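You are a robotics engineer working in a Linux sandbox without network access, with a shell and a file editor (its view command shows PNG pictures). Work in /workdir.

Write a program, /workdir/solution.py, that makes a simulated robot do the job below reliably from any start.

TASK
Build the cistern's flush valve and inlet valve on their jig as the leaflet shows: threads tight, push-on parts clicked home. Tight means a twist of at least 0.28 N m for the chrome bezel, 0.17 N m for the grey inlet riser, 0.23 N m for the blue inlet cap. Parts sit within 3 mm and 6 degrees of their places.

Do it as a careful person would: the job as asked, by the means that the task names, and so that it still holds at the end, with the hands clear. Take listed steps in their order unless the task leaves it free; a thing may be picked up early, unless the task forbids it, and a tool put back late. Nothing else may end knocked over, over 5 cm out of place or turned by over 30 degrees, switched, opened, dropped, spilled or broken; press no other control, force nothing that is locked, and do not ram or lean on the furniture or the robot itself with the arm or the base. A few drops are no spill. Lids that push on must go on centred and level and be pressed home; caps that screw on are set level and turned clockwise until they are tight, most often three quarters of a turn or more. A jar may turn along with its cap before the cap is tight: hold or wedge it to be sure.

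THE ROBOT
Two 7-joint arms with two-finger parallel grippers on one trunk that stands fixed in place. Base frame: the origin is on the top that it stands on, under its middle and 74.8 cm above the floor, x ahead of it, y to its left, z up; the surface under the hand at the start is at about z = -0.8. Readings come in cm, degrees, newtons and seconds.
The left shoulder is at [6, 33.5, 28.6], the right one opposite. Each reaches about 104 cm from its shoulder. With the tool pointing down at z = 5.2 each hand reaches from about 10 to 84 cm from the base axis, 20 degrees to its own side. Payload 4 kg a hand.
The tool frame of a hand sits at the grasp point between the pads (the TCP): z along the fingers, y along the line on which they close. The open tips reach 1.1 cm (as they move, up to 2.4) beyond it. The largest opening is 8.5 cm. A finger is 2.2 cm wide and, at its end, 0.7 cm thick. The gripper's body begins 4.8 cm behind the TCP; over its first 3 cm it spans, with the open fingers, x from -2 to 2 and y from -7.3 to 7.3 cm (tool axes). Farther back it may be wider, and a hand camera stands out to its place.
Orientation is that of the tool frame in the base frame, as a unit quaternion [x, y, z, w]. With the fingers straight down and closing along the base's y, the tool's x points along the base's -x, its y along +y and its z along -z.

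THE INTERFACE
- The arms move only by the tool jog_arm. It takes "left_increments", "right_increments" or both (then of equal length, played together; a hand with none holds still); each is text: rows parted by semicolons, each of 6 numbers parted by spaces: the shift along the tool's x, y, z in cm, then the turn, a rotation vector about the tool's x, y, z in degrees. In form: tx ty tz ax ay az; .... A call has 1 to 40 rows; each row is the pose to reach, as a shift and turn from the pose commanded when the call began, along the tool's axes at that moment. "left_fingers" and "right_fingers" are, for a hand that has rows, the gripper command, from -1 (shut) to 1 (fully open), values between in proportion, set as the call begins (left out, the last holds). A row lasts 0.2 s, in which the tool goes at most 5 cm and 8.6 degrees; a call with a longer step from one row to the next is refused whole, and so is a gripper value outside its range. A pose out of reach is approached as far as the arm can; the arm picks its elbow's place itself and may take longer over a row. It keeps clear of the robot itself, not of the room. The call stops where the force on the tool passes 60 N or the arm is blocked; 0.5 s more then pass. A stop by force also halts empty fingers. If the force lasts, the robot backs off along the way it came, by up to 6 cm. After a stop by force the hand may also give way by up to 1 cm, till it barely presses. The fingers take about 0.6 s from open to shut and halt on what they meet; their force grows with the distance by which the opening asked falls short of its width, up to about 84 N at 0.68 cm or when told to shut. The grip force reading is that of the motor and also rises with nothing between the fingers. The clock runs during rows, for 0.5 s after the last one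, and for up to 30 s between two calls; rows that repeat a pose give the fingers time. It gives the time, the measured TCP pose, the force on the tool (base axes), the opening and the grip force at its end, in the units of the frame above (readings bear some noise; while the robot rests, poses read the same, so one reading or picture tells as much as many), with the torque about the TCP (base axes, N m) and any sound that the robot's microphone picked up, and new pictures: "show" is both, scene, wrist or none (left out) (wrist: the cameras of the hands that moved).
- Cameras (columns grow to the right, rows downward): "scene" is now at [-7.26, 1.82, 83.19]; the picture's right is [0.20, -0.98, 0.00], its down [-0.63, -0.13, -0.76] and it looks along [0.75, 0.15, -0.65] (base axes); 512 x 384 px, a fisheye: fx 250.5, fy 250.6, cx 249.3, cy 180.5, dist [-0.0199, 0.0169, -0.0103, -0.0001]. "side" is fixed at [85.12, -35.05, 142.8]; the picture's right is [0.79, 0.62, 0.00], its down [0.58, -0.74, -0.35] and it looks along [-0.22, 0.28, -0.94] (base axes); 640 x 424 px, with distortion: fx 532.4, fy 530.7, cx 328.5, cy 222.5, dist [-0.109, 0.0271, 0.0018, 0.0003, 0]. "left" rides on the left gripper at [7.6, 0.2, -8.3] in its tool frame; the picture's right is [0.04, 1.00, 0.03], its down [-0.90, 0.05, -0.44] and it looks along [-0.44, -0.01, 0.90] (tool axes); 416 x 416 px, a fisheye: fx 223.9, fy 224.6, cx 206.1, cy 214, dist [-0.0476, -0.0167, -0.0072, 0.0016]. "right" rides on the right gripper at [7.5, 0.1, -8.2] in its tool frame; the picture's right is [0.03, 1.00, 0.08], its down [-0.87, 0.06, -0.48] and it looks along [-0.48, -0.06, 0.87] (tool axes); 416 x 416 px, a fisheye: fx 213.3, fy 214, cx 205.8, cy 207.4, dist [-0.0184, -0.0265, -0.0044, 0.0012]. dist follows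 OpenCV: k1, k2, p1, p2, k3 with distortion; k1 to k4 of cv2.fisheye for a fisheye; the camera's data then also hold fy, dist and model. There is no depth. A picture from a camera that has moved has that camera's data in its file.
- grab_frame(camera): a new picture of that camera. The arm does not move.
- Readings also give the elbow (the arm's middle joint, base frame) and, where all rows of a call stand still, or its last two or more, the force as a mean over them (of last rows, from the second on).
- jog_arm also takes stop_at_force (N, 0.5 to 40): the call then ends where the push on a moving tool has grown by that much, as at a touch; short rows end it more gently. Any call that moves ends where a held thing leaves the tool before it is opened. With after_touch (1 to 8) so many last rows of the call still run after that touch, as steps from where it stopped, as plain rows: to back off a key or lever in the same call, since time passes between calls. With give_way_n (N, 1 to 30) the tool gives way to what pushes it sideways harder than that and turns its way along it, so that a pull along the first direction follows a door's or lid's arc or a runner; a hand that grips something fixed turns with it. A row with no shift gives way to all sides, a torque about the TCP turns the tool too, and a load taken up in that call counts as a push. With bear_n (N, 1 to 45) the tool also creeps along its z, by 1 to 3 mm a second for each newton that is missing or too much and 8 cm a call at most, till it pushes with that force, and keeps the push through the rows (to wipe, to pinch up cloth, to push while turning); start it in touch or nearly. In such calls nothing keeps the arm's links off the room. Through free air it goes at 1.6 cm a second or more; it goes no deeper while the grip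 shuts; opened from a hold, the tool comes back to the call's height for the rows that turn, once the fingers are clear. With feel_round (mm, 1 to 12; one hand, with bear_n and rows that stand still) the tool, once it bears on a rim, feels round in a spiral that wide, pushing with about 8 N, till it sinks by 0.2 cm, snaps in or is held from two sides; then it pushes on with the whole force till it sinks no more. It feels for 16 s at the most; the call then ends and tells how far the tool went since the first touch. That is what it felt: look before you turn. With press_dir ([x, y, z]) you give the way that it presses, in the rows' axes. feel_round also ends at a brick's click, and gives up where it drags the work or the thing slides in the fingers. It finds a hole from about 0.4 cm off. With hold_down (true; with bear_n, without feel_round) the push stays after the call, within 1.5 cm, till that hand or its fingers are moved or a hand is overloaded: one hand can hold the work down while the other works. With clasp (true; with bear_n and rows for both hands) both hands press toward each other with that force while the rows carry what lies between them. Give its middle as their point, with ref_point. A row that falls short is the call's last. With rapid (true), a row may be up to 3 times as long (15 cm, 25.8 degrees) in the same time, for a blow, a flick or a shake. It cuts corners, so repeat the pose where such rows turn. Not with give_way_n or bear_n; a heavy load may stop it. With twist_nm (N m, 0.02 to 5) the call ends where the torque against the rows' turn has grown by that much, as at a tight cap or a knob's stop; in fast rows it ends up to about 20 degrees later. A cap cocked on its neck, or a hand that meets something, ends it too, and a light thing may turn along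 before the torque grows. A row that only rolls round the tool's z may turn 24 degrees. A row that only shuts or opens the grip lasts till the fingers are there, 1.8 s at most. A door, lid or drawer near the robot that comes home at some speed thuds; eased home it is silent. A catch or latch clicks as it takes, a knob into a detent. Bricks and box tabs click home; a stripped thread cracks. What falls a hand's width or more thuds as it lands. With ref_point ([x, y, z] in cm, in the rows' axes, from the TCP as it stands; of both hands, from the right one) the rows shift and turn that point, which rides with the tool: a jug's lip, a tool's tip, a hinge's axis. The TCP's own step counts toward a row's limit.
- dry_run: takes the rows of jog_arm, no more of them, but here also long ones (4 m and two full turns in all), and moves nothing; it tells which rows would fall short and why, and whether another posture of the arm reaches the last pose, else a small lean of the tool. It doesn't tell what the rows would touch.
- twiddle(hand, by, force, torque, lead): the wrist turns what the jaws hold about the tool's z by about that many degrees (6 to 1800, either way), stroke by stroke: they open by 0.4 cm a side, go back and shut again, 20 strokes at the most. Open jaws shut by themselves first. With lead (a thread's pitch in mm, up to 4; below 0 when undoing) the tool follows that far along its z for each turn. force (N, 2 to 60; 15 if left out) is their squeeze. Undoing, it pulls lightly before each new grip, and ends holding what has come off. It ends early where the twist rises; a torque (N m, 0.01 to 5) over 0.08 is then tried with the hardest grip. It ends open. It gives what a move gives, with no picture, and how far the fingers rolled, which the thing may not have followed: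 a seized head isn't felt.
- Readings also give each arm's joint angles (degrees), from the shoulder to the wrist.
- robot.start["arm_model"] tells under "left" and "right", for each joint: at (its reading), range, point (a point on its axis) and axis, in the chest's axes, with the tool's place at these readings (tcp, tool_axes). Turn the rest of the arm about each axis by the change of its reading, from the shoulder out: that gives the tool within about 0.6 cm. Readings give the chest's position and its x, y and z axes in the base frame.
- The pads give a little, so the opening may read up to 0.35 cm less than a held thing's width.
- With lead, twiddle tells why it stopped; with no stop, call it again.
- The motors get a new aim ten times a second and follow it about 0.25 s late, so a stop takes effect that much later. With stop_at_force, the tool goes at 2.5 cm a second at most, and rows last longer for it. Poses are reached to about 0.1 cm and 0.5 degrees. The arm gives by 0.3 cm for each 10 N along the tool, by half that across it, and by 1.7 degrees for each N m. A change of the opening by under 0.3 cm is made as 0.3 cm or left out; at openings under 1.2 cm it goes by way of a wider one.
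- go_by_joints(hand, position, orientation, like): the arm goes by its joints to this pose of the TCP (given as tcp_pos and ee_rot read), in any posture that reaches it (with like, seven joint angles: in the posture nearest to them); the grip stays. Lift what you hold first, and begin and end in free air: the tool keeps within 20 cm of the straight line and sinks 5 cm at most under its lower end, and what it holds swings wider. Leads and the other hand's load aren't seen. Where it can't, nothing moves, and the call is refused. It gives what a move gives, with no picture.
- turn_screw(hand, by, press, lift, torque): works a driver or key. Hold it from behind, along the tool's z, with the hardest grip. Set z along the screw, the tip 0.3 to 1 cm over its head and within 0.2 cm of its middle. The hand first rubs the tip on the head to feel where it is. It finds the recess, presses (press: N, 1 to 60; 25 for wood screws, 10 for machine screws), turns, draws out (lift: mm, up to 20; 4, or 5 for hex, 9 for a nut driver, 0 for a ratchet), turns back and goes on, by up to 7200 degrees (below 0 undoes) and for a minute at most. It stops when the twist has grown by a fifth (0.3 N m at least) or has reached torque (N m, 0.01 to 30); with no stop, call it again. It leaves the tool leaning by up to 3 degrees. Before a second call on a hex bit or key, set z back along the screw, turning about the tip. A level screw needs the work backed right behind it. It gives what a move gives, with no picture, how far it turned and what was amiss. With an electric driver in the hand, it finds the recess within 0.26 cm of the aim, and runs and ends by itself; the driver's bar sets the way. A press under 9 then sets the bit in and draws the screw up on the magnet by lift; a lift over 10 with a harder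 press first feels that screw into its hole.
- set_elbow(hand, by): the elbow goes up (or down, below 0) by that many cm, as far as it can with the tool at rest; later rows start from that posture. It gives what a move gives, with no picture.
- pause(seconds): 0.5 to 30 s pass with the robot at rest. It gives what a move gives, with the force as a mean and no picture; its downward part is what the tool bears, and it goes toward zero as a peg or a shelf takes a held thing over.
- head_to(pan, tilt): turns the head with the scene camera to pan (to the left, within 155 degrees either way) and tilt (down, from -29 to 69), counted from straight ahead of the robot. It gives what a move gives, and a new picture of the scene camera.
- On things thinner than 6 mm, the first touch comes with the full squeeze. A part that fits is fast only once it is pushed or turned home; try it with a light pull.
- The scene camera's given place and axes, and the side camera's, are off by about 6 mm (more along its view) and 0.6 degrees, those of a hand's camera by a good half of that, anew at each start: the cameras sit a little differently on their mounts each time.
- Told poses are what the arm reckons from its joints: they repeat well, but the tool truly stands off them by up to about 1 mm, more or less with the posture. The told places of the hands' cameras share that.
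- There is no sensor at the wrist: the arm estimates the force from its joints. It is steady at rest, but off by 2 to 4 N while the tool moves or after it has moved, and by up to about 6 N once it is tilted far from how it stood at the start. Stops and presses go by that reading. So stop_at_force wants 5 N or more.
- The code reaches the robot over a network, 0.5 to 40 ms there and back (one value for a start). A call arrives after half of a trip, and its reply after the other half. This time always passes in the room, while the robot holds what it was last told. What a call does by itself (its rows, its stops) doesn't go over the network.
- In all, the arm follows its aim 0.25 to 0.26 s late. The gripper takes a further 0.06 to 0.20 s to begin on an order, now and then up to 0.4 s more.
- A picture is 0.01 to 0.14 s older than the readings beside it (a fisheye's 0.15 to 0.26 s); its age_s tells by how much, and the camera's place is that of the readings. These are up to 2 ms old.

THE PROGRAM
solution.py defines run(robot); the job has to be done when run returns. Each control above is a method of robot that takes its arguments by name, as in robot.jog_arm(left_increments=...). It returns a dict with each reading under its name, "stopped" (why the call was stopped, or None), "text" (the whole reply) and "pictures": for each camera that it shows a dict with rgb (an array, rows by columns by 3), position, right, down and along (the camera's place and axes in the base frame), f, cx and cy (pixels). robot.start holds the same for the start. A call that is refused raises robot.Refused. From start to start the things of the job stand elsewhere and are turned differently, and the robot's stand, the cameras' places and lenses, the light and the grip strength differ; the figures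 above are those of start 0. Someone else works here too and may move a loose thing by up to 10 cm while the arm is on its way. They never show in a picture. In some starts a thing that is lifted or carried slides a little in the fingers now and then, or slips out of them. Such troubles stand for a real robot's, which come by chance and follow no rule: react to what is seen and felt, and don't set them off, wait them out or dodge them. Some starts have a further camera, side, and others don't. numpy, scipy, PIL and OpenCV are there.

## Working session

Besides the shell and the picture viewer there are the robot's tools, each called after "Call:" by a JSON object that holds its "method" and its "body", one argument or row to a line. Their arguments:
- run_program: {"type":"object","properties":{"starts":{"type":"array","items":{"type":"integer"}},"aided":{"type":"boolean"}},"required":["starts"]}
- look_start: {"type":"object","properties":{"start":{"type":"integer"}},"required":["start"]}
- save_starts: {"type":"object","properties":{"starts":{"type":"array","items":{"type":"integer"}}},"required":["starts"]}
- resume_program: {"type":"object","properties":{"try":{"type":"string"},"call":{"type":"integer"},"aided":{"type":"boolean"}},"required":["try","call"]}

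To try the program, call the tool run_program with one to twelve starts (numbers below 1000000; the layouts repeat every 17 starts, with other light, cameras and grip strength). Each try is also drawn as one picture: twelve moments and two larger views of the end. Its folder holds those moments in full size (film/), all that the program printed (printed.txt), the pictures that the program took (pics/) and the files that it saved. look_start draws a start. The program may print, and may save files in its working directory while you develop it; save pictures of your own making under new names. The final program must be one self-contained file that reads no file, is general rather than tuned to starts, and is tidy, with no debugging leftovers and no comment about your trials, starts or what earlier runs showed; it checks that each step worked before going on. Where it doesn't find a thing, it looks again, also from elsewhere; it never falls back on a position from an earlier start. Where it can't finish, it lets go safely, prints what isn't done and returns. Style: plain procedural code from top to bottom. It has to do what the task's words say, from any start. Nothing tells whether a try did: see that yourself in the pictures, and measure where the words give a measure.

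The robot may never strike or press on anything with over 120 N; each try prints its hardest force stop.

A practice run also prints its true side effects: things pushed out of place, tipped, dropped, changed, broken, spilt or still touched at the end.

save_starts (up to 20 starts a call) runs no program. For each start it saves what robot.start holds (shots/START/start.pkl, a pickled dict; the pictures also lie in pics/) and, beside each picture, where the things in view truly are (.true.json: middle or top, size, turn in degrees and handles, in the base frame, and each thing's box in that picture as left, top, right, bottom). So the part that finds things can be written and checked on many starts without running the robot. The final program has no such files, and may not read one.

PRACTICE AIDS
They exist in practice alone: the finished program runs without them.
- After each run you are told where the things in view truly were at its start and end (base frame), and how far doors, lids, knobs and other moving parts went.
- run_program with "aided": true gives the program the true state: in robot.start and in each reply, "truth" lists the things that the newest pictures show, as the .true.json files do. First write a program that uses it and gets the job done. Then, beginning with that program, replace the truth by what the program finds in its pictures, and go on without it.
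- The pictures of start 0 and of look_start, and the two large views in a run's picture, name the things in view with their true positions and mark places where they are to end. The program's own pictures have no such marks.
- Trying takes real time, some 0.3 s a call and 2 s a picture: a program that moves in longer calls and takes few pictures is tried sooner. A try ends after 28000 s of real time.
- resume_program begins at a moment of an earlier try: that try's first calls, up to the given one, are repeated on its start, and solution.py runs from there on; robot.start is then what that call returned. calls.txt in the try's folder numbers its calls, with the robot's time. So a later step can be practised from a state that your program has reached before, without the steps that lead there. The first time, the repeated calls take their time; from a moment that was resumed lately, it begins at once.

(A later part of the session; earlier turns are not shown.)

```bash
cd /workdir/dev; cat p0_head.py p0b_shapes.py p8_mount.py p9_run.py
```

```text
"""Builds the cistern's flush valve and inlet valve on their jig.

Lengths are in cm, angles in degrees, forces in N, all in the robot's base frame.
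"""
import itertools

import cv2
import numpy as np
from scipy import ndimage
from scipy.spatial.transform import Rotation

HANDS = ("left", "right")
UP = np.array([0.0, 0.0, 1.0])

# What the program knows at the moment: robot, last readings, cameras, bench, jig, parts.
world = {}


class Trouble(Exception):
    """A step did not work."""


# ---------------------------------------------------------------- geometry

def unit(v):
    return v / (np.linalg.norm(v, axis=-1, keepdims=True) + 1e-12)


def wrap(angle):
    return (angle + 180.0) % 360.0 - 180.0


def about(axis, angle):
    """Rotation matrix, or a stack of them, about the axis 'x', 'y' or 'z'."""
    vector = np.eye(3)["xyz".index(axis)]
    return Rotation.from_rotvec(np.multiply.outer(angle, vector), degrees=True).as_matrix()


def turned(vector):
    return Rotation.from_rotvec(vector, degrees=True).as_matrix()


def turn_of(matrix):
    return Rotation.from_matrix(matrix).as_rotvec(degrees=True)


def angle_between(a, b):
    return np.degrees(np.arctan2(np.linalg.norm(np.cross(a, b)), np.dot(a, b)))


def swing(a, b):
    """The smallest rotation that takes direction a to direction b."""
    pivot = np.cross(a, b)
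    if np.linalg.norm(pivot) < 1e-9:
        pivot = np.cross(a, [0.6, 0.8, 0.0])
    return turned(unit(pivot) * angle_between(a, b))


def bearing(v):
    return np.degrees(np.arctan2(v[1], v[0]))


def level(angle):
    """The level direction with this bearing."""
    return np.array([np.cos(np.radians(angle)), np.sin(np.radians(angle)), 0.0])


def tool_axes(heading, lean=0.0):
    """Fingers down, the camera's side toward heading; a lean tips the fingers toward it."""
    return about("z", heading) @ np.diag([1.0, -1.0, -1.0]) @ about("y", lean)


def tip_reach(width):
    """How far the finger tips reach beyond the TCP at this opening."""
    return 2.45 - 5.715 * (1.0 - np.sqrt(1.0 - ((width / 2 - 0.55) / 5.715) ** 2))


def other(hand):
    return "left" if hand == "right" else "right"


# ---------------------------------------------------------------- the things' shapes

# Each part as a stack of rings from its foot up: (low, high, inner radius, outer radius).
# All things share one size factor, which is measured on the jig.
RINGS = {
    "gasket": [(0, 0.7, 2.2, 2.87)],
    "seat": [(0, 3.0, 1.0, 1.75), (3.0, 3.8, 1.0, 2.9), (3.8, 4.4, 2.08, 2.4)],
    "seal": [(0, 0.7, 1.05, 1.97)],
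    "tube": [(0, 1.6, 0.65, 0.95), (1.6, 1.9, 0.65, 1.7), (1.9, 10.4, 0.65, 0.95)],
    "float": [(0, 0.15, 1.08, 1.9), (0.15, 3.42, 1.08, 2.05), (3.42, 3.6, 1.08, 1.9)],
    "tower": [(0, 10.0, 2.5, 2.9), (10.0, 10.6, 1.05, 2.9), (10.6, 11.6, 1.05, 1.8)],
    "bezel": [(0, 1.0, 1.85, 2.33), (1.0, 1.3, 0.42, 2.33), (1.3, 1.6, 0.42, 2.7), (1.6, 2.2, 2.38, 2.7)],
    "ring": [(0, 1.5, 1.07, 2.22)],
    "button": [(0, 2.5, 0, 0.32), (2.5, 4.8, 0, 0.97), (4.8, 5.0, 0, 0.82)],
    "riser": [(0, 1.2, 0.7, 1.0), (1.2, 2.2, 0.7, 1.55), (2.2, 5.7, 0.7, 1.0), (5.7, 6.35, 0.7, 1.55),
              (6.35, 13.2, 0.7, 1.0)],
    "cup": [(0, 0.15, 1.2, 2.37), (0.15, 3.8, 1.2, 2.55), (3.8, 4.0, 1.2, 2.37)],
    "filter": [(0, 1.8, 0, 0.62), (1.8, 2.7, 0, 0.98), (2.7, 3.3, 0, 0.26)],
    "diaphragm": [(0, 0.8, 0.34, 0.96)],
    "cap": [(0, 2.8, 1.1, 1.67), (2.8, 3.08, 0, 1.67), (3.08, 3.3, 0, 1.53)],
}

# The jig in its own frame: x from the flush boss to the inlet boss, y toward the leaflet.
# Rings are (x, y, low, high, inner, outer), boxes (x, y, low, high, half length, half width).
FLUSH_X, INLET_X = -4.5, 5.0
JIG = {"rings": [(FLUSH_X, 0, 0.8, 3.33, 1.85, 2.98), (FLUSH_X, 0, 3.33, 3.77, 1.85, 2.07),
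                 (INLET_X, 0, 0.8, 3.33, 1.13, 1.87)],
       "boxes": [(0, 0, 0, 0.8, 9.0, 4.9)]}
RACK = {"rings": [], "boxes": [(0, 0, 0, 3.25, 6.35, 2.3), (0, 0, 0, 0.2, 8.7, 1.1)]}
SHEET = {"rings": [], "boxes": [(0, 15.2, -0.3, 0, 21.0, 15.2)]}
# The fully open fingers' pads as the camera sees them, along the tool's y, z and x.
PADS = {"rings": [], "boxes": [(side * 4.64, -0.87, -1.1, 1.07, 0.29, 1.71) for side in (-1, 1)]}


def shape(name):
    return np.array(RINGS[name], float) * world["scale"]


def length(name):
    return shape(name)[-1, 1]


def body_of(name):
    return {"rings": [(0, 0) + ring for ring in RINGS[name]], "boxes": []}


# ---------------------------------------------------------------- mounting

# The parts that click home, and the openings at which the finger tips can press on parts' top rims.
CLICKING = ("seat", "tower", "ring")
PRESS_AT = {"seat": 3.8, "tower": 2.1, "bezel": 4.6, "ring": 2.8}

# The parts that screw on: how far over its home each one's thread takes, the twist (N m) that it needs,
# and by how much the opening asked falls short of its width while it is turned.
THREADS = {"bezel": (0.55, 0.28, 0.5), "riser": (0.55, 0.17, 0.75), "cap": (0.5, 0.23, 0.7)}
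SWEEP, TURN_STEP = 150, 25

# With these parts the finger tips land on a rim so far over the home, and the part drops the rest.
TIPS_LAND = {"gasket": 0.35, "seal": 0.6, "button": 0.65}


def proud(name):
    """How far over its home the part comes to rest before it is fastened."""
    return THREADS[name][0] if name in THREADS else 0.1 * (name in CLICKING)


def open_catches():
    """How many catches of the mounted parts have not been heard to click, or have sprung again."""
    return max(0, sum(name in CLICKING for name in world["mounted"]) - world["clicks"])


def stack_on(boss):
    """The boss with all that is built on it, as a body whose origin is under the boss."""
    rings = [(0,) + ring[1:] for ring in JIG["rings"] if ring[0] == boss]
    rings += [(0, 0, low + HOMES[name][1], high + HOMES[name][1], inner, outer)
              for name in world["mounted"] if HOMES[name][0] == boss for low, high, inner, outer in RINGS[name]]
    return {"rings": rings, "boxes": []}


def sight_home(name, view, screens):
    """Where the part's home is in this view, going by the top of the stack that it goes on."""
    boss, height = HOMES[name]
    stack = stack_on(boss)
    top = max(ring[3] for ring in stack["rings"])
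    stack["rings"] = [ring for ring in stack["rings"] if ring[3] > top - 4.0]
    pose = (from_body(world["jig"], [boss, 0, 0]), np.eye(3), world["scale"])
    pose = fit([view], stack, pose, (0.15, 0.15, 0.01, 0, 0, 0, 0), screens, reaches=(5, 4, 3, 2, 1.5))
    return {"foot": from_body(pose, [0, 0, height]), "axis": UP, "score": edge_score([view], stack, pose, screens)}


def insert(hand, position, axes, entry):
    """Lowers the load into its home. Where it lands on a rim instead, it is lifted and tried a little aside.

    The tries spread farther along the tool's x, where the camera is less sure.
    """
    offsets = [0.125 * (a * level(0) + b * level(60)) for a in range(-5, 6) for b in range(-5, 6)]
    glide(hand, position + (entry + 0.4) * UP, axes, step=1.5)
    for offset in sorted(offsets, key=lambda v: np.hypot(v[0] - 0.05, 1.4 * v[1]))[:32]:
        glide(hand, np.r_[(position + axes @ offset)[:2], aim_of(hand)[0][2]])
        if all(creep(hand, position[2] + height, step) for height, step in ((entry - 0.5, 0.15), (1.0, 0.3), (-0.6, 0.15))):
            raise Trouble("it finds no seat")
        if pose_of(hand)[0][2] < position[2] + (0.22 if world["held"][hand]["name"] == "diaphragm" else 0.38):
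            return
        back_off(hand, pose_of(hand)[0][2] + 0.25)
    raise Trouble("it does not go in")


def at_home(name, views):
    """The part's place if the views show it in its home, by outline and colour. Or None."""
    screens, body, home = screens_for(name), body_of(name), home_of(name)
    home["foot"] += proud(name) * UP
    pose = fit(views, body, pose_from(home), (0.15, 0.15, 0.1, 1.5, 1.5, 0, 0), screens)
    part = {"foot": pose[0], "axis": pose[1][:, 2]}
    share = colour_share(name, part, views, [likeness(view, name) for view in views])
    part["score"] = edge_score(views, body, pose, screens) * min(1.0, 2.5 * share)
    centred = np.linalg.norm(pose[0] - home["foot"]) < 0.45 and angle_between(part["axis"], UP) < 6
    return part if centred and part["score"] > 0.27 else None


def put_in(hand):
    """Takes the load to its home and lets it go there."""
    load = world["held"][hand]
    name, down = load["name"], plan_mounting(hand, load)
    if down is None:
        raise Trouble("the hand cannot take it to the jig as it holds it")
    travel(hand, down["position"] + down["rise"] * UP, down["axes"])
    view = look(hand)
    sight_load(hand, view)
    check_grip(hand)
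    home = sight_home(name, view, [(body_of(name), pose_from(held_part(hand)))])
    position, axes = holding(load, home, down["axes"])
    above = proud(name) + TIPS_LAND.get(name, 0.0)
    position += above * UP
    if name == "bezel":
        # Held firmly as its thread takes, the bezel would lever the tower off its catch.
        glide(hand, position + 1.1 * UP, axes, step=1.5)
        creep(hand, position[2] + 0.3)
    else:
        insert(hand, position, axes, entry_height(name) - above)
        back_off(hand, pose_of(hand)[0][2] + 0.15 * (name == "gasket"))
    release(hand, down["width"], 4.5)
    set_fingers(hand, 8.5)
    if not at_home(name, [look(hand)]):
        raise Trouble("it does not sit as it should")
    world["parts"][name] = home_of(name)
    world["mounted"].append(name)
    draw_back()


def go_over(name, width, tips, sweep=0):
    """Takes a hand over a mounted part. Returns it and its pose with the finger tips so far over the part's foot.

    From there the wrist has room to turn clockwise by the sweep.
    """
    foot, rise = home_of(name)["foot"], length(name) - tips + 3.5
    load, plans = {"name": name, "width": width}, []
    for hand in HANDS:
        solids = [solid for solid in obstacles(hand) if np.linalg.norm((solid[0] - foot)[:2]) > 1]
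        strokes = [stroke(hand, foot + (tips + tip_reach(width)) * UP, tool_axes(heading), rise, load, solids)
                   for heading in range(0, 360, 15)]
        for i in range(24):
            passed = [strokes[i - k] for k in range(sweep // 15 + 1)]
            if all(passed) and passed[0]["joints"][6] * world["arms"][hand]["sense"][6] < 160 - sweep:
                effort = np.abs(passed[0]["joints"] - joints_of(hand))
                plans.append(dict(passed[0], score=min(map(score_of, passed)) - effort[:6].max() / 100 - effort[6] / 900))
    if not plans:
        raise Trouble("no hand gets over it")
    hand, position, axes = (max(plans, key=score_of)[key] for key in ("hand", "position", "axes"))
    set_fingers(hand, 8.5)
    travel(hand, position + rise * UP, axes)
    return hand, position + sight_home(name, look(hand), ())["foot"] - foot, axes


def bear_down(hand, position, axes, free, depth):
    """Aims deeper against what the tool rests on. The arm gives sideways, too; this keeps the push straight."""
    here, facing = pose_of(hand)
    aside = (0.7 * (position - here) + 0.025 * (force_on(hand) - free)) * [1, 1, 0]
    return shift(hand, aside - depth * UP, 0.7 * turn_of(axes @ facing.T))


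def press(name):
    """Presses on the part's rim with the finger tips, harder and harder, until all catches have clicked."""
    width = PRESS_AT[name] * world["scale"]
    hand, position, axes = go_over(name, width, length(name))
    glide(hand, position + 2.0 * UP, axes, width=width, hold=2)
    glide(hand, position + 0.6 * UP, axes)
    free = force_on(hand)
    if creep(hand, position[2] - 0.8):
        raise Trouble("the fingers do not meet it")
    for _ in range(26):
        if not open_catches() or (force_on(hand) - free)[2] > 50 or bear_down(hand, position, axes, free, 0.2)["stopped"]:
            break
    glide(hand, position + 0.8 * UP, axes, step=0.5)
    draw_back()


def screw(name):
    """Turns the part clockwise, stroke by stroke. Returns whether it has borne well over the twist that it needs.

    The grip is so light that the pads slip before the thread can suffer. It grows while they slip too early.
    """
    radius, tips = np.array(GRIPS[name][:2]) * world["scale"]
    enough, squeeze = 1.5 * THREADS[name][1] + 0.1, THREADS[name][2]
    hand, position, axes = go_over(name, 2 * radius, tips + proud(name) / 2, SWEEP)
    clockwise = world["arms"][hand]["sense"] * np.eye(7)[6]
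    glide(hand, position, axes, width=2 * radius + 1.0, step=1.5)
    for count in range(15):
        go_joints(hand, inverse(hand, position, axes))
        free = force_on(hand)
        set_fingers(hand, 2 * radius - squeeze)
        if abs(opening(hand) - 2 * radius) > 0.4 or world["now"][hand + "_gripper_force"] < 5.0:
            raise Trouble("the fingers do not hold it")
        position += 0.02 * (force_on(hand) - free) * [1, 1, 0]
        gripped = pose_of(hand)
        # A push is kept up until the fingers open, for a pull would draw the tower off its catch.
        for depth in (0.3, 0.25):
            bear_down(hand, *gripped, free, depth)
        joints = inverse(hand, *aim_of(hand))
        for angle in range(TURN_STEP, SWEEP + 1, TURN_STEP):
            go_joints(hand, joints + angle * clockwise)
            if turn_of(pose_of(hand)[1] @ aim_of(hand)[1].T)[2] > 1.1 or open_catches():
                break
        shift(hand, 0.4 * (pose_of(hand)[0] - aim_of(hand)[0]))
        twist = twist_on(hand)
        set_fingers(hand, 2 * radius + 1.0)
        twist -= twist_on(hand)
        if twist > enough or open_catches():
            break
        squeeze += 0.15 * (twist > 0.15 or count > 9)
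    draw_back()
    return twist > enough


def fasten(name):
    """Clicks a mounted part home or screws it tight, as it needs. A catch that has sprung is pressed again."""
    if open_catches() and name in PRESS_AT:
        press(name)
    if name in THREADS and not screw(name):
        raise Trouble("it is not tight yet")
    if open_catches() and name in PRESS_AT:
        raise Trouble("it has not clicked home yet")


# ---------------------------------------------------------------- the job

def look_around(spot=None):
    """Pictures of a spot from three sides, or of the whole bench, taken well above anything that may stand there."""
    fixtures = world["fixtures"]
    world["fixtures"] = fixtures + [block([45, 0, world["bench"]], np.eye(3), [60, 70, 12.5])]
    world["fixtures"] += [drum(foot, foot + 12 * UP, 6.0) for foot in (home_of(n)["foot"] for n in world["mounted"])]
    try:
        for hand in HANDS:
            high = raised(hand, joints_of(hand), world["bench"] + 18.0)
            if high is not None and pose_of(hand)[0][2] < world["bench"] + 18.0:
                glide(hand, forward(hand, high)[2][0])
            set_fingers(hand, 8.5)
        if spot is None:
            return overview("left") + overview("right")
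        hand = min(HANDS, key=lambda h: abs(np.linalg.norm((spot - world["arms"][h]["shoulder"])[:2]) - 48))
        return close_ups(hand, spot, ((-110, 20), (0, 20), (110, 20)), 16)
    finally:
        world["fixtures"] = fixtures


def find_again(name):
    """Seeks a part round the place where it was last, and then all over the bench."""
    last = world["parts"].get(name)
    spot = None if last is None else np.r_[middle_of(name, last)[:2], world["bench"]]
    best = {"score": 0.0}
    for half in (14, 4):
        if spot is not None:
            views = look_around(spot)
            seated = name == world["next"] and at_home(name, views)
            best = max(best, search(name, views, spot, half) or best, seated or best, key=score_of)
            if best is seated:
                world["parts"][name] = home_of(name)
                return world["mounted"].append(name)
        if best["score"] > 0.5 or half == 4:
            break
        far = search(name, look_around(), world["jig"][0], 55)
        spot = far and middle_of(name, far)
    if best["score"] < 0.3:
        raise Trouble("the %s is not to be seen" % name)
    world["parts"][name] = best


def free_hand(hand):
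    """Gets rid of the load: sets it down if it is still held, or notes that it is lost."""
    load = world["held"][hand]
    if grips_load(hand):
        world["parts"].pop(load["name"], None)
        draw_back()
        set_down(hand, 0 if abs(load["axis"][2]) > 0.25 else LYING[load["name"]])
    else:
        release(hand, load["width"] + (-1.7 if load["name"] == "gasket" else 0.8), 0.5)


def recover():
    """After trouble: empties the hands, draws them back and looks for the part that was being handled."""
    for hand in list(world["held"]):
        free_hand(hand)
    draw_back()
    if world["handled"] not in world["mounted"]:
        find_again(world["handled"])


def persist(step, name):
    """Repeats a step until it reports that it is done, and recovers from what goes wrong in it."""
    world.update(handled=name, shunned=[])
    troubles, sound = 0, name in world["parts"]
    for _ in range(20):
        try:
            if not sound:
                recover()
            sound = True
            if step(name):
                return
        except Trouble as trouble:
            print("At the %s: %s." % (name, trouble))
            world["shunned"].append(world["posture"])
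            troubles, sound = troubles + 1, False
            if troubles > 7:
                break
    raise Trouble("no way was found to deal with the %s" % name)


def clear_jig_of(name):
    """Moves a part away that lies so near the jig that the valves would later hem it in."""
    hemmed_in = gets_hemmed_in(name)
    if hemmed_in:
        put_aside(name)
    return not hemmed_in


def build_in(name):
    """Mounts and fastens a part, or first stands it where it can be taken from above."""
    if name not in world["mounted"]:
        grip = None if parts_on(name) else plan_direct(name)
        if grip is None:
            put_aside(name)
            return False
        pick(grip)
        put_in(grip["hand"])
    fasten(name)
    return True


def stand_clear():
    """Lets go of what is still held and takes both arms away from the work."""
    for hand in list(world["held"]):
        free_hand(hand)
    draw_back()
    for hand in HANDS:
        park(hand)


def run(robot):
    world.clear()
    world.update({"robot": robot, "now": robot.start, "aims": {}, "held": {}, "parts": {}, "mounted": [],
                  "clicks": 0, "retreat": None, "next": None, "bench": -0.4, "scale": 0.97,
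                  "mounts": {hand: np.zeros(6) for hand in HANDS}})
    world["arms"] = {hand: measure_arm(hand) for hand in HANDS}
    to_do = list(HOMES)
    try:
        views = survey()
        for name in SEARCH_ORDER:
            part = search(name, views, world["jig"][0], 55)
            if part:
                world["parts"][name] = part
        for name in HOMES:
            persist(clear_jig_of, name)
        while to_do:
            world["next"] = to_do[0]
            persist(build_in, to_do[0])
            print("The %s is in place." % to_do.pop(0))
    except Trouble as trouble:
        print("Stopped: %s. Not done: %s." % (trouble, ", ".join(to_do)))
    try:
        stand_clear()
    except Trouble as trouble:
        print("The arms are not parked: %s." % trouble)
```

```bash
cd /workdir/dev; cat p2_motion.py p7_handle.py
```

```text
# ---------------------------------------------------------------- keeping clear of things

def hand_balls(width):
    """Balls (x, y, z, radius) in the tool frame that stand for fingers, gripper and cameras."""
    half, tip = width / 2, tip_reach(width)
    balls = [(8.3, 0, -10, 2.3), (5.3, 0, -11.5, 1.3), (-4.2, 0, -10, 2.6), (0, 0, -6.8, 2.0),
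             (0, 0, -11.5, 3.9), (0, 0, -17, 4.7), (0, 0, -22, 4.7), (0, 0, -27, 4.9), (6.2, 0, -16, 2.5)]
    for s in (-1, 1):
        balls += [(x, s * (half + 0.37), tip - 0.37, 0.37) for x in (-0.75, -0.25, 0.25, 0.75)]
        balls += [(x, s * (half + 0.55), tip - back, 0.6) for x in (-0.55, 0.55) for back in (1.1, 1.9, 2.7)]
        balls += [(0, s * (half + 0.8), tip - 3.6, 1.1), (0, s * (half + 1.4), tip - 5.2, 1.7),
                  (0, s * (half / 2 + 3.4), -5.5, 1.9), (0, s * 5.5, -7.5, 2.0),
                  (0, s * 2.2, -6.8, 2.0), (6.2, s * 3.0, -16, 2.5)]
    return np.array(balls, float)


def part_balls(name, foot, axis):
    """Small balls all over a part's skin."""
    points = [radius * level(angle) + z * UP for low, high, _, radius in shape(name)
              for z in np.linspace(low, high, int((high - low) / 2.5) + 2) for angle in range(0, 360, 45)]
    return np.c_[foot + np.array(points) @ swing(UP, axis).T, np.full(len(points), 0.2)]


def placed(balls, position, axes):
    """Tool-frame balls in the base frame, for one pose or a stack of poses."""
    centres = balls[:, :3] @ np.swapaxes(axes, -1, -2) + np.asarray(position)[..., None, :]
    radii = np.broadcast_to(balls[:, 3:], centres.shape[:-1] + (1,))
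    return np.concatenate([centres, radii], axis=-1).reshape(-1, 4)


def limb_balls(hand, joints):
    elbow, wrist, _, _ = forward(hand, joints)
    shoulder = world["arms"][hand]["shoulder"]
    centres = np.vstack([elbow + s * (end - elbow) for end in (shoulder, wrist) for s in np.linspace(0, 1, 6)])
    return np.c_[centres, np.full(len(centres), 5.8)]


def block(centre, axes, half):
    return np.array(centre, float), axes, np.array(half, float), False


def drum(start, end, radius):
    start, end = np.array(start, float), np.array(end, float)
    half = np.array([radius, radius, np.linalg.norm(end - start) / 2])
    return (start + end) / 2, swing(UP, unit(end - start)), half, True


def part_solids(name, foot, axis, margin=0.0):
    return [drum(foot + low * axis, foot + high * axis, radius + margin) for low, high, _, radius in shape(name)]


def parked(hand):
    """The posture in which an arm stands up over its own base, clear of the other arm and of the walls."""
    return np.array([-15.0 if hand == "left" else 15.0, 0, 0, 45, 0, 105, 0]) * world["arms"][hand]["sense"]


def obstacles(hand, ignore=(), mate_joints=None):
    """All that this hand has to keep clear of, but for the bench top. The other arm counts as parked."""
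    solids = [drum([0, 0, -2], [0, 0, 17], 6.5), drum([-4, 0, 10], [-24, 0, 85], 6.0)]
    solids += world["fixtures"]
    for name, part in world["parts"].items():
        if name not in ignore:
            solids += part_solids(name, part["foot"], part["axis"], 0.15)
    mate = other(hand)
    shoulder = world["arms"][mate]["shoulder"]
    elbow, wrist, tcp, _ = forward(mate, parked(mate) if mate_joints is None else mate_joints)
    solids += [drum(shoulder * [1, 1, 0] - UP, shoulder, 6.0), drum(shoulder, elbow[0], 6.5),
               drum(elbow[0], wrist[0], 7.0), drum(wrist[0], tcp[0], 9.0),
               block(shoulder * [1, 1, 0], np.eye(3), [5.5, 5.5, 1.0])]
    return solids


def gaps(balls, solids):
    """The distance of each ball from each solid, a row for each solid."""
    rows = []
    for centre, axes, half, is_round in solids:
        local = np.abs((balls[:, :3] - centre) @ axes)
        if is_round:
            local[:, 0], local[:, 1] = np.hypot(local[:, 0], local[:, 1]), 0.0
        over = local - half
        rows.append(np.linalg.norm(np.maximum(over, 0), axis=1) + np.minimum(over.max(axis=1), 0))
    return np.array(rows) - balls[:, 3]


def over_bench(balls):
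    return (balls[:, 2] - balls[:, 3]).min() - world["bench"]


def arm_gaps(hand, joints, solids):
    """How near arm, hand and load come in these postures to each of the solids, and to the bench."""
    _, _, tcp, axes = forward(hand, joints)
    own = hand_balls(opening(hand))
    load = world["held"].get(hand)
    if load:
        own = np.vstack([own, part_balls(load["name"], load["foot"], load["axis"])])
    balls = np.vstack([placed(own, tcp, axes), limb_balls(hand, joints)])
    return np.r_[gaps(balls, solids).min(axis=1), over_bench(balls)]


# ---------------------------------------------------------------- moving

def note(reply):
    """Keeps the readings of a reply and counts the catches heard; a part that has left the hand is trouble."""
    world["now"], heard = reply, str(reply.get("heard"))
    world["clicks"] += heard.count("snap") - heard.count("pop")
    for load in world["held"].values():
        if "left the tool" in (reply["stopped"] or ""):
            load["lost"] = True
            raise Trouble("the %s slipped out of the fingers" % load["name"])
    return reply


def pose_of(hand):
    now = world["now"]
    return np.array(now[hand + "_tcp_pos"], float), Rotation.from_quat(now[hand + "_ee_rot"]).as_matrix()


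def joints_of(hand):
    return np.array(world["now"][hand + "_joint angles"], float)


def force_on(hand):
    return np.array(world["now"][hand + "_contact_force"], float)


def twist_on(hand):
    return world["now"][hand + "_ft_torque"][2]


def opening(hand):
    return world["now"][hand + "_width"]


def wait(seconds=0.5):
    return note(world["robot"].pause(seconds=seconds))


def aim_of(hand):
    """The pose last commanded, from which rows count. The tool stands a little off it, anew after each move."""
    return world["aims"].get(hand) or pose_of(hand)


def play(hand, rows, width=None, **options):
    """Plays rows of shifts and turns that are given in base axes."""
    (position, axes), rows = aim_of(hand), np.asarray(rows, float)
    steps = np.c_[rows[:, :3] @ axes, rows[:, 3:] @ axes]
    options[hand + "_increments"] = "; ".join(" ".join("%.4f" % v for v in step) for step in steps)
    if width is not None:
        options[hand + "_fingers"] = float(np.clip(width / 4.25 - 1, -1, 1))
    try:
        reply = world["robot"].jog_arm(**options)
    except world["robot"].Refused as refusal:
        raise Trouble("a move was refused: %s" % refusal)
    as_told = not reply["stopped"] and "bear_n" not in options
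    world["aims"][hand] = (position + rows[-1, :3], turned(rows[-1, 3:]) @ axes) if as_told else None
    return note(reply)


def shift(hand, by, turn=(0, 0, 0), step=3.0, hold=0, **options):
    """A straight move, in rows of at most step cm, with so many still rows at its end.

    Empty fingers that come off what they pressed on are stopped as if they had lost it, and go on.
    """
    count = int(np.clip(np.ceil(max(np.linalg.norm(by) / step, np.linalg.norm(turn) / 6.0)), 1, 40 - hold))
    share = np.r_[np.arange(1, count + 1) / count, np.ones(hold)]
    here, facing = aim_of(hand)
    reply = play(hand, np.outer(share, np.r_[by, turn]), **options)
    if "left the tool" in (reply["stopped"] or ""):
        reply = glide(hand, here + by, turned(turn) @ facing, step=step, hold=hold, **options)
    return reply


def glide(hand, position, axes=None, **options):
    """A straight move to a pose."""
    here, facing = aim_of(hand)
    turn = np.zeros(3) if axes is None else turn_of(axes @ facing.T)
    return shift(hand, position - here, turn, **options)


def set_fingers(hand, width):
    return play(hand, np.zeros((2, 6)), width=width)


def trace(hand, goal):
    """Leads the tool by rows along the way that it takes on the straight line in joint space."""
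    start = joints_of(hand)
    _, _, spots, frames = forward(hand, np.linspace(start, goal, int(np.abs(goal - start).sum() / 4) + 2)[1:])
    for first in range(0, len(spots), 40):
        here, facing = aim_of(hand)
        reply = play(hand, np.c_[spots[first:first + 40] - here, turn_of(frames[first:first + 40] @ facing.T)], rapid=True)
        if reply["stopped"]:
            break
    return reply


def go_joints(hand, goal):
    """Goes along the straight line in joint space, in pieces."""
    start = joints_of(hand)
    pieces = int((np.abs(goal - start) / [50, 50, 50, 50, 50, 50, 140]).max()) + 1
    for joints in np.linspace(start, goal, pieces + 1)[1:]:
        _, _, tcp, axes = forward(hand, joints)
        try:
            reply = world["robot"].go_by_joints(hand=hand, position=tcp[0].tolist(), like=joints.tolist(),
                                                orientation=Rotation.from_matrix(axes[0]).as_quat().tolist())
            world["aims"][hand] = None if reply["stopped"] else (tcp[0], axes[0])
        except world["robot"].Refused:
            reply = trace(hand, joints)
        if note(reply)["stopped"]:
            raise Trouble("the arm was stopped on its way: %s" % reply["stopped"])


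def raised(hand, joints, height):
    """The posture that holds the tool as it is, but at least this high; drawn in if need be."""
    _, _, tcp, axes = forward(hand, joints)
    if tcp[0, 2] >= height:
        return joints
    inward = unit((world["arms"][hand]["shoulder"] - tcp[0]) * [1, 1, 0])
    for draw in (0, 3, 6, 10, 15, 20):
        posture = inverse(hand, np.r_[tcp[0, :2], height] + draw * inward, axes[0], joints)
        if posture is not None:
            return posture
    return None


def ways_between(hand, start, goal):
    """Lists of postures from start to goal: higher and higher, then also by way of the open middle."""
    ways = [[start, raised(hand, start, height), raised(hand, goal, height), goal]
            for height in (-10, 12, 18, 24, 30, 36, 42, 50)]
    side = np.sign(world["arms"][hand]["shoulder"][1])
    middles = [inverse(hand, np.array([x, side * y, z]), tool_axes(0)) for x, y, z in ((42, 0, 40), (32, 8, 28))]
    return ways + [way[:2] + [np.r_[middle[:6], (start[6] + goal[6]) / 2]] + way[2:]
                   for middle in middles if middle is not None for way in ways]


def lack_of_room(hand, way, solids, wanted):
    """By how much the way comes nearer to the solids than wanted; without bound if it is not safe."""
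    if any(stop is None for stop in way):
        return np.inf
    samples = np.vstack([np.linspace(a, b, int(np.abs(b - a).max() / 2.0) + 2) for a, b in zip(way, way[1:])])
    room = arm_gaps(hand, samples, solids)
    return (wanted - room).max() if np.all(room >= np.minimum(wanted, 0.6)) else np.inf


def sidestep(hand, joints, solids, wanted):
    """The posture a little aside and above from which the way up is clearest."""
    _, _, tcp, axes = forward(hand, joints)
    steps = [inverse(hand, tcp[0] + far * (level(way) + 0.7 * UP), axes[0], joints)
             for far in (2, 5) for way in range(0, 360, 45)]
    steps = [joints] + [step for step in steps if step is not None]
    return min(steps, key=lambda step: lack_of_room(hand, [joints, step, raised(hand, step, 30)], solids, wanted))


def route(hand, goal):
    """Takes the arm to a posture by the first way that stays well clear of everything known, or else the clearest."""
    start = joints_of(hand)
    solids = obstacles(hand, mate_joints=joints_of(other(hand)))
    wanted = np.minimum(2.5, arm_gaps(hand, [start, goal], solids) - 0.25)
    least_lack, best_way = np.inf, None
    for aside in (False, True):
        ends = [sidestep(hand, end, solids, wanted) if aside else end for end in (start, goal)]
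        for way in ways_between(hand, *ends):
            lack = lack_of_room(hand, [start] + way + [goal], solids, wanted)
            if lack < least_lack:
                least_lack, best_way = lack, [start] + way + [goal]
            if lack <= 0:
                break
        if best_way:
            break
    else:
        raise Trouble("there is no clear way for the %s arm" % hand)
    for a, b in zip(best_way, best_way[1:]):
        if np.abs(b - a).max() > 0.2:
            go_joints(hand, b)


def park(hand):
    if np.abs(joints_of(hand) - parked(hand)).max() > 12:
        route(hand, parked(hand))


def travel(hand, position, axes):
    """Takes the hand to a pose in free air, which is kept as the one to draw back to."""
    goal = inverse(hand, position, axes)
    if goal is None:
        raise Trouble("the %s hand does not reach %s" % (hand, np.round(position, 1)))
    world["retreat"], world["posture"] = None, goal
    park(other(hand))
    route(hand, goal)
    world["retreat"] = (hand, position[2])


# ---------------------------------------------------------------- picking up and setting down

def held_part(hand):
    load, (position, axes) = world["held"][hand], pose_of(hand)
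    return {"foot": position + axes @ load["foot"], "axis": axes @ load["axis"]}


def holding(load, part, axes):
    """The pose nearest to these axes in which the tool has the load at the part's place."""
    axes = swing(axes @ load["axis"], part["axis"]) @ axes
    return part["foot"] - axes @ load["foot"], axes


def creep(hand, height, step=0.15):
    """Goes down to this height in small steps. Returns False as soon as the tool is held up, which takes little force."""
    while aim_of(hand)[0][2] > height + 0.01:
        reply = shift(hand, -min(step, aim_of(hand)[0][2] - height) * UP)
        if reply["stopped"] or pose_of(hand)[0][2] > aim_of(hand)[0][2] + 0.13:
            return False
    return True


def back_off(hand, height):
    """Goes straight up to this height. A touch shifts the arm's aim, so it is taken afresh from the readings."""
    shift(hand, (height - aim_of(hand)[0][2]) * UP, step=1.5)
    world["aims"][hand] = None


def draw_back():
    """Takes the hand straight up to where it came down from."""
    if world["retreat"]:
        hand, height = world["retreat"]
        back_off(hand, max(height, pose_of(hand)[0][2]))


def lower(hand, position, axes=None, force=7.0):
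    """Goes down to a pose or until something is in the way. Returns by how much it fell short."""
    glide(hand, position, axes, step=1.0, stop_at_force=force)
    return pose_of(hand)[0][2] - position[2]


def sight(name, views):
    """The loose part's place as close views show it, starting from where it is thought to be."""
    images, screens = [likeness(view, name) for view in views], screens_for(name)
    return polish(name, rate(name, world["parts"][name], views, images, screens), views, images, screens)


def sight_load(hand, view, carried=True):
    """Measures in a picture how the load sits in the fingers. Once carried, it may have slid or turned in them.

    The gasket is pulled out of round and centres itself on the fingers.
    """
    load, (position, axes) = world["held"][hand], pose_of(hand)
    if load["name"] == "gasket":
        load["foot"][:2] = 0.0
        return 1.0
    body, pose = body_of(load["name"]), pose_from(held_part(hand))
    pads = position + (tip_reach(load["width"]) - 0.6) * axes[:, 2]
    best = fit([view], body, pose, (0.1, 0.1, 0.02, 0.2, 0.3, 0.2, 0), frame=axes, pivot=pads)
    best_score = edge_score([view], body, best)
    slides = itertools.product((-0.5, 0, 0.5), (0, 0.5), (-7, 0, 7))
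    for x, z, turn in slides if carried and load["name"] not in RUBBER else ():
        guess = (pads + axes @ [x, 0, z] + turned(turn * axes[:, 1]) @ (pose[0] - pads),
                 turned(turn * axes[:, 1]) @ pose[1], pose[2])
        guess = fit([view], body, guess, (0.3, 0.1, 0.3, 0.5, 3, 0.5, 0), frame=axes, pivot=pads, reaches=(6, 4, 3, 2, 1.5))
        score = 0.72 * edge_score([view], body, guess) - 0.002 * angle_between(guess[1][:, 2], pose[1][:, 2])
        if score > best_score:
            best, best_score = guess, score
    load.update(in_tool({"foot": best[0], "axis": best[1][:, 2]}, position, axes))
    load["lost"] = load["name"] in RUBBER and best_score < 0.22
    return best_score


def grips_load(hand):
    load = world["held"][hand]
    firm = load["name"] in RUBBER or world["now"][hand + "_gripper_force"] > 5.0
    return firm and abs(opening(hand) - load["width"] + 0.1) < 0.4 and not load.get("lost")


def check_grip(hand):
    if not grips_load(hand):
        raise Trouble("the fingers do not hold the %s" % world["held"][hand]["name"])


def pick(grip):
    """Takes a part up, after a look at it from just above."""
    hand, load = grip["hand"], dict(grip["load"])
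    name = world["handled"] = load["name"]
    set_fingers(hand, max(grip["width"], 3.5))
    travel(hand, grip["position"] + grip["rise"] * UP, grip["axes"])
    expected, part = world["parts"][name], sight(name, [look(hand)])
    if part["score"] < 0.25:
        raise Trouble("the %s is not where it was" % name)
    world["parts"][name] = part
    if np.linalg.norm(part["foot"] - expected["foot"]) > 1.0 or angle_between(part["axis"], expected["axis"]) > 12:
        raise Trouble("the %s lies otherwise than it seemed" % name)
    position, axes = holding(load, part, grip["axes"])
    glide(hand, position + (grip["rise"] - 2.0) * UP, axes, width=grip["width"], hold=1)
    if lower(hand, position, axes) > 0.2:
        raise Trouble("something is in the fingers' way at the %s" % name)
    if name in RUBBER and part["axis"] @ axes[:, 2] < -0.999:
        creep(hand, position[2] - 0.9)
        part["foot"][2] = pose_of(hand)[0][2] - tip_reach(opening(hand))
        position[2] = part["foot"][2] + tip_reach(load["width"] - GRIPS[name][3]) - 0.06 * (name == "gasket")
        glide(hand, position, axes)
    set_fingers(hand, load["width"] - GRIPS[name][3])
    world["held"][hand] = dict(load, **in_tool(part, *pose_of(hand)))
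    world["held"][hand]["foot"][1] = 0.0
    sight_load(hand, look(hand), carried=False)
    check_grip(hand)
    del world["parts"][name]
    shift(hand, grip["rise"] * UP, step=1.5)
    check_grip(hand)


def release(hand, width, rise):
    """Opens the fingers and goes up. The part is noted where it was let go."""
    name, part = world["held"][hand]["name"], held_part(hand)
    del world["held"][hand]
    world["parts"][name] = part
    set_fingers(hand, width)
    shift(hand, rise * UP, step=1.5)


def set_down(hand, tilt):
    """Puts the load on a free spot of the bench, its axis so far from upright."""
    load = world["held"][hand]
    name = load["name"]
    down = plan_setting_down(hand, load, tilt, free_spots(name))
    if down is None:
        raise Trouble("there is no place for the %s" % name)
    place = {"foot": down["position"] + down["axes"] @ load["foot"], "axis": down["axes"] @ load["axis"]}
    travel(hand, down["position"] + down["rise"] * UP, down["axes"])
    glide(hand, down["position"] + 2.0 * UP, down["axes"], step=1.5)
    sight_load(hand, look(hand))
    check_grip(hand)
    if name in LIMP:
        # A limp ring clings to a pad's edge, unless the upright fingers' tips go down past it to the bench.
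        load.update(axis=-UP, foot=np.r_[load["foot"][:2], tip_reach(opening(hand)) - 0.1])
    position, axes = holding(load, place, down["axes"])
    glide(hand, position + 0.9 * UP, axes)
    lower(hand, position - 0.1 * UP, axes, 5.0)
    release(hand, down["width"], down["rise"])
    world["parts"][name] = {"foot": resting(name, place["foot"], UP), "axis": UP} if tilt < 45 else place


def transfer(grip):
    pick(grip)
    set_down(grip["hand"], grip["tilt"])


def make_room(name):
    """Moves a loose neighbour that keeps the hands from this part."""
    here = middle_of(name, world["parts"][name])
    apart = {n: np.linalg.norm(middle_of(n, world["parts"][n]) - here) for n in loose_parts() if n != name}
    neighbours, culprits = [n for n in sorted(apart, key=apart.get)[:3] if apart[n] < 25], []
    for neighbour in neighbours:
        part = world["parts"].pop(neighbour)
        culprits += [neighbour] * bool(plan_direct(name) or plan_transfer(name))
        world["parts"][neighbour] = part
    for neighbour in parts_on(name) + culprits + neighbours:
        grip = None if parts_on(neighbour) else plan_transfer(neighbour)
        if grip:
            return transfer(grip)
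    raise Trouble("no hand can get at the %s" % name)


def put_aside(name):
    """One step toward having the part stand free. Returns whether it was the part itself that moved."""
    grip = None if parts_on(name) else plan_transfer(name)
    if grip:
        transfer(grip)
    else:
        make_room(name)
    return bool(grip)
```

```bash
cd /workdir/dev; export OMP_NUM_THREADS=1 OPENBLAS_NUM_THREADS=1; cat st.py; cat dbg.py; python3 st.py 030_start1 030_start4 030_start7 030_start14 030_start5 2>&1 | grep -v -i 'riser\|cap' | head -80
```

```text
# st.py run : one line for each screw stroke
import sys,re
for run in sys.argv[1:]:
    print('==',run); cur=None
    for l in open(f'/workdir/runs/{run}/log.txt'):
        if l.startswith(('DONE bez','DONE ris','DONE cap','DONE tow','PRINT At the bez','PRINT At the cap','PRINT At the ris')): print(l.strip()[:90]); continue
        m=re.match(r'\s+(\S+) t(\d+) (\w) \[(.*?)\].*F \[(.*?)\] Tz(\S+) w (\S+) (\S+) e\[(.*?)\](.*)',l)
        if not m: continue
        f,t,h,p,F,T,w,g,e,rest=m.groups(); z=float(p.split()[2]); F=[float(x) for x in F.split()]; T=float(T); rest=rest.strip()
        if 'screw' not in f or 'go_over' in f:
            if 'HEARD' in rest: print('  other',f[:12],t,F,rest[-12:])
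            continue
        if f.startswith('set_fingers') and cur is None: cur=dict(t=t,h=h,z=z,g=g,T0=T,Ts=[],x='',F0=F,side=0,push=[])
        elif cur is not None:
            if rest: cur['x']+=' %d:%s'%(len(cur['Ts']),rest.replace('HEARD ','')[:14])
            if f.startswith('go_joints'): cur['Ts'].append(round((T-cur['T0'])*100)); cur['push'].append(F[2]-cur['F0'][2]); cur['side']=max(cur['side'],((F[0]-cur['F0'][0])**2+(F[1]-cur['F0'][1])**2)**.5)
            if f.startswith('screw'): cur['T1']=T; cur['g1']=g
            if f.startswith('set_fingers'):
                print(' t%s %s g%.0f dz%.2f push%.0f side%.0f tw%.2f'%(cur['t'],cur['h'],float(cur['g']),z-cur['z'],cur['push'][-1] if cur['push'] else 0,cur['side'],cur.get('T1',T)-T),cur['x']); cur=None
import pickle, sys, time
N=[0]
def look(h, tag=None):
    tag = tag or sys._getframe(1).f_code.co_name.replace('_','')+'-'+str(world.get('handled',''))
    wait()
    r = world['robot'].grab_frame(camera=h)
    c = dict(r['pictures'][h]); c['hand'] = h; c['tag'] = tag; c['truth'] = r.get('truth')
    c['read'] = {k: v for k, v in world['now'].items() if k not in ('pictures', 'text', 'truth')}
    c['world'] = {k: v for k, v in world.items() if k not in ('robot', 'now', 'views')}
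    pickle.dump(c, open('v%03d_%s.pkl' % (N[0], tag), 'wb')); N[0] += 1
    v=make_view(h,c); v['truth']={t['name']:t for t in (c['truth'] or [])}
    return v
snap=look
FULL={'gasket':'black base gasket','seat':'grey valve seat','seal':'red flush seal','tube':'white overflow tube','float':'blue float','tower':'white valve tower','bezel':'chrome bezel','ring':'teal ring button','button':'green centre button','riser':'grey inlet riser','cup':'black float cup','filter':'yellow inlet filter','diaphragm':'orange diaphragm','cap':'blue inlet cap'}
np.set_printoptions(precision=2,suppress=True,linewidth=170)
def tail(r): return [l for l in r['text'].split('\n') if not l.startswith(('left','right','chest','head ','clock'))]
LOG=open('log.txt','w',buffering=1)
def log(*a): builtins.print(*a,file=LOG)
LIMIT=[2700]
_note=note
def note(r):
    world['now']=r
    fr=[]; f=sys._getframe(1)
    while f and len(fr)<5:
        fr.append(f.f_code.co_name); 
        if 'hand' in f.f_locals and len(fr)<4: world['lasthand']=f.f_locals['hand']
        f=f.f_back
    h=world.get('lasthand','left'); p,R=pose_of(h); L=world['held'].get(h)
    s=''
    if L and 'put_in' in fr+[f.f_code.co_name if f else '']: s='d%s'%np.round(p+R@L['foot']-home_of(L['name'])['foot'],2)
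    log('   %s t%.0f %s'%('<'.join(n for n in fr if n not in('play','shift','run','<module>','w'))[:26],r['clock'],h[0]),p,s,'F',force_on(h),'Tz%.2f'%r[h+'_ft_torque'][2],'w',opening(h),r[h+'_gripper_force'],'e%s'%np.round((p-aim_of(h)[0])*100).astype(int),'STOP' if 'as much as was asked' in (r['stopped'] or '') else (r['stopped'] or '').split('hand): ')[-1][:110],('HEARD '+str(r['heard'])) if r.get('heard') else '')
    if r['clock']>LIMIT[0]: raise RuntimeError('dev time limit')
    if r.get('heard'): world.setdefault('sounds',[]).append(r['heard'])
    return _note(r)
def tr(v,name,part=None):
    t=v['truth'].get(FULL[name])
    if t: log('  TRUTH',name,t['centre'],'tilt',t.get('tilt'),'yaw',t.get('yaw'),t.get('foot_top_z',t.get('top_z')),'h%.2f'%((t['centre'][2]-length(name)/2-world['bench'])/world['scale']), ('err %s'%(part['foot']+part['axis']*length(name)/2-t['centre'])) if part else '')
_sight=sight
def sight(name,views):
    e=world['parts'][name]; p=_sight(name,views); log(' sight',name,p['foot']-e['foot'],p['axis'],'score %.2f'%p['score']); tr(views[0],name,p); return p
_sight_load=sight_load
def sight_load(hand,view,**k):
    L=world['held'][hand]; f,a=L['foot'].copy(),L['axis'].copy(); s=_sight_load(hand,view,**k)
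    log(' load',L['name'],L['foot'],'moved',L['foot']-f,(L['axis']-a)*57,'score %.2f'%s); tr(view,L['name'],held_part(hand)); return s
import builtins
def print(*a,**k):
    log('PRINT',*a)
    if 'is in place' not in str(a[0]): builtins.print(*a,**k)
_sight_home=sight_home
def sight_home(name,view,screens):
    h=_sight_home(name,view,screens); log(' home',name,h['foot']-home_of(name)['foot'],'score %.2f'%h['score']); return h
_at_home=at_home
def at_home(name,views):
    h=_at_home(name,views); log(' at_home',name,*([h['foot']-home_of(name)['foot'],h['axis']*57,'score %.2f'%h['score']] if h else ['NO'])); views and tr(views[0],name,h); return h
_fasten=fasten
def fasten(name):
    _fasten(name); h=world['lasthand']
    if name in THREADS or name in CLICKING: tr(look(h,'done-'+name),name)
    log('DONE',name,world.get('sounds'),'t%.0f'%world['now']['clock']); world['sounds']=[]
== 030_start1
  other bear_down<pr 306 [-0.4, 1.0, 8.2] HEARD snap
  other go_joints<ro 368 [-1.0, 0.4, -1.9] HEARD thud
  other bear_down<pr 631 [0.6, 0.4, 7.4] HEARD snap
DONE tower ['snap'] t634
 t676 l g16 dz-0.19 push7 side3 tw0.00 
 t701 l g16 dz-0.14 push8 side2 tw-0.04 
 t727 l g16 dz-0.24 push5 side3 tw0.01 
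 t753 l g16 dz-0.14 push7 side4 tw-0.01 
 t778 l g16 dz-0.12 push8 side3 tw0.00  4:pop 6:snap
 t804 l g16 dz-0.26 push8 side3 tw0.04 
 t830 l g17 dz-0.11 push8 side5 tw0.03 
 t855 l g17 dz-0.16 push7 side3 tw0.06 
 t881 l g16 dz-0.54 push-1 side4 tw0.08 
 t906 l g16 dz-0.60 push0 side3 tw0.27 
 t932 l g16 dz-0.52 push1 side5 tw0.15 
 t959 l g21 dz-0.55 push-1 side3 tw0.45 
 t984 l g22 dz-0.47 push5 side1 tw0.55 
DONE bezel ['pop', 'snap'] t991
  other bear_down<pr 1036 [-1.5, 0.1, 38.8] HEARD snap
 t1125 r g28 dz-0.06 push6 side5 tw0.04 
 t1151 r g27 dz-0.10 push9 side4 tw0.03 
 t1176 r g27 dz-0.08 push8 side4 tw0.02 
 t1202 r g28 dz-0.09 push10 side4 tw0.02 
 t1227 r g28 dz-0.08 push8 side4 tw0.00 
 t1252 r g28 dz-0.10 push12 side5 tw0.01 
 t1278 r g33 dz-0.09 push10 side4 tw0.01 
 t1303 r g33 dz-0.07 push13 side4 tw0.15 
 t1328 r g34 dz-0.42 push3 side4 tw0.28 
 t1354 r g33 dz-0.45 push5 side3 tw0.22 
 t1379 r g44 dz-0.22 push7 side1 tw0.33 
 t1405 r g45 dz-0.20 push7 side3 tw0.32 
 t1430 r g44 dz-0.26 push6 side3 tw0.34 
 t1456 r g45 dz-0.21 push8 side3 tw0.32 
 t1481 r g54 dz-0.07 push12 side3 tw0.51 
 t1740 l g16 dz-0.06 push8 side5 tw0.02 
 t1765 l g17 dz-0.07 push7 side3 tw0.04 
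 t1790 l g16 dz-0.13 push6 side4 tw0.01 
 t1816 l g16 dz-0.09 push6 side4 tw0.00 
 t1842 l g16 dz-0.13 push8 side2 tw0.02 
 t1867 l g16 dz-0.09 push10 side4 tw0.00 
 t1893 l g17 dz-0.13 push8 side4 tw0.00 
 t1919 l g16 dz-0.11 push6 side4 tw0.02 
 t1945 l g16 dz-0.53 push4 side4 tw0.17 
 t1970 l g22 dz-0.52 push1 side5 tw0.33 
 t1995 l g22 dz-0.55 push-1 side4 tw0.17 
 t2020 l g28 dz-0.54 push2 side5 tw0.17 
 t2046 l g34 dz-0.51 push0 side3 tw0.29 
 t2071 l g39 dz-0.48 push4 side3 tw0.34 
 t2086 l g44 dz-0.27 push6 side1 tw0.43 
 t2104 l g17 dz-0.59 push-2 side3 tw0.21 
 t2130 l g22 dz-0.51 push-1 side4 tw0.20 
 t2155 l g28 dz-0.55 push0 side2 tw0.25 
 t2180 l g33 dz-0.44 push7 side1 tw0.29 
 t2189 l g34 dz-0.48 push1 side3 tw0.36 
 t2214 l g34 dz-0.50 push1 side2 tw0.53 
== 030_start4
  other bear_down<pr 305 [-6.6, -5.1, 33.4] HEARD snap
  other bear_down<pr 556 [-0.4, -0.6, 6.8] HEARD snap
DONE tower ['snap'] t559
PRINT At the bezel: the bezel slipped out of the fingers.
 t813 r g18 dz-0.15 push6 side5 tw0.01 
 t838 r g22 dz-0.08 push7 side4 tw0.03  5:pop 6:snap
 t864 r g13 dz-0.48 push5 side3 tw-0.05 
 t889 r g18 dz-0.38 push5 side2 tw0.02 
 t914 r g12 dz-0.19 push10 side3 tw0.00 
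 t939 r g13 dz-0.51 push2 side3 tw0.13 
 t964 r g15 dz-0.58 push-2 side3 tw0.17 
 t989 r g18 dz-0.59 push-2 side4 tw0.14 
 t1014 r g18 dz-0.53 push0 side5 tw0.16 
 t1039 r g25 dz-0.63 push-2 side4 tw0.24 
 t1064 r g31 dz-0.59 push1 side2 tw0.25 
 t1089 r g34 dz-0.53 push2 side2 tw0.69 
DONE bezel ['pop', 'snap'] t1098
  other bear_down<pr 1143 [-2.9, -3.6, 23.6] HEARD snap
 t1238 l g33 dz-0.08 push8 side4 tw0.01 
 t1263 l g31 dz-0.08 push10 side3 tw0.02 
 t1289 l g31 dz-0.08 push7 side3 tw0.03 
 t1315 l g31 dz-0.10 push8 side3 tw0.01 
 t1341 l g32 dz-0.08 push7 side4 tw0.00 
```

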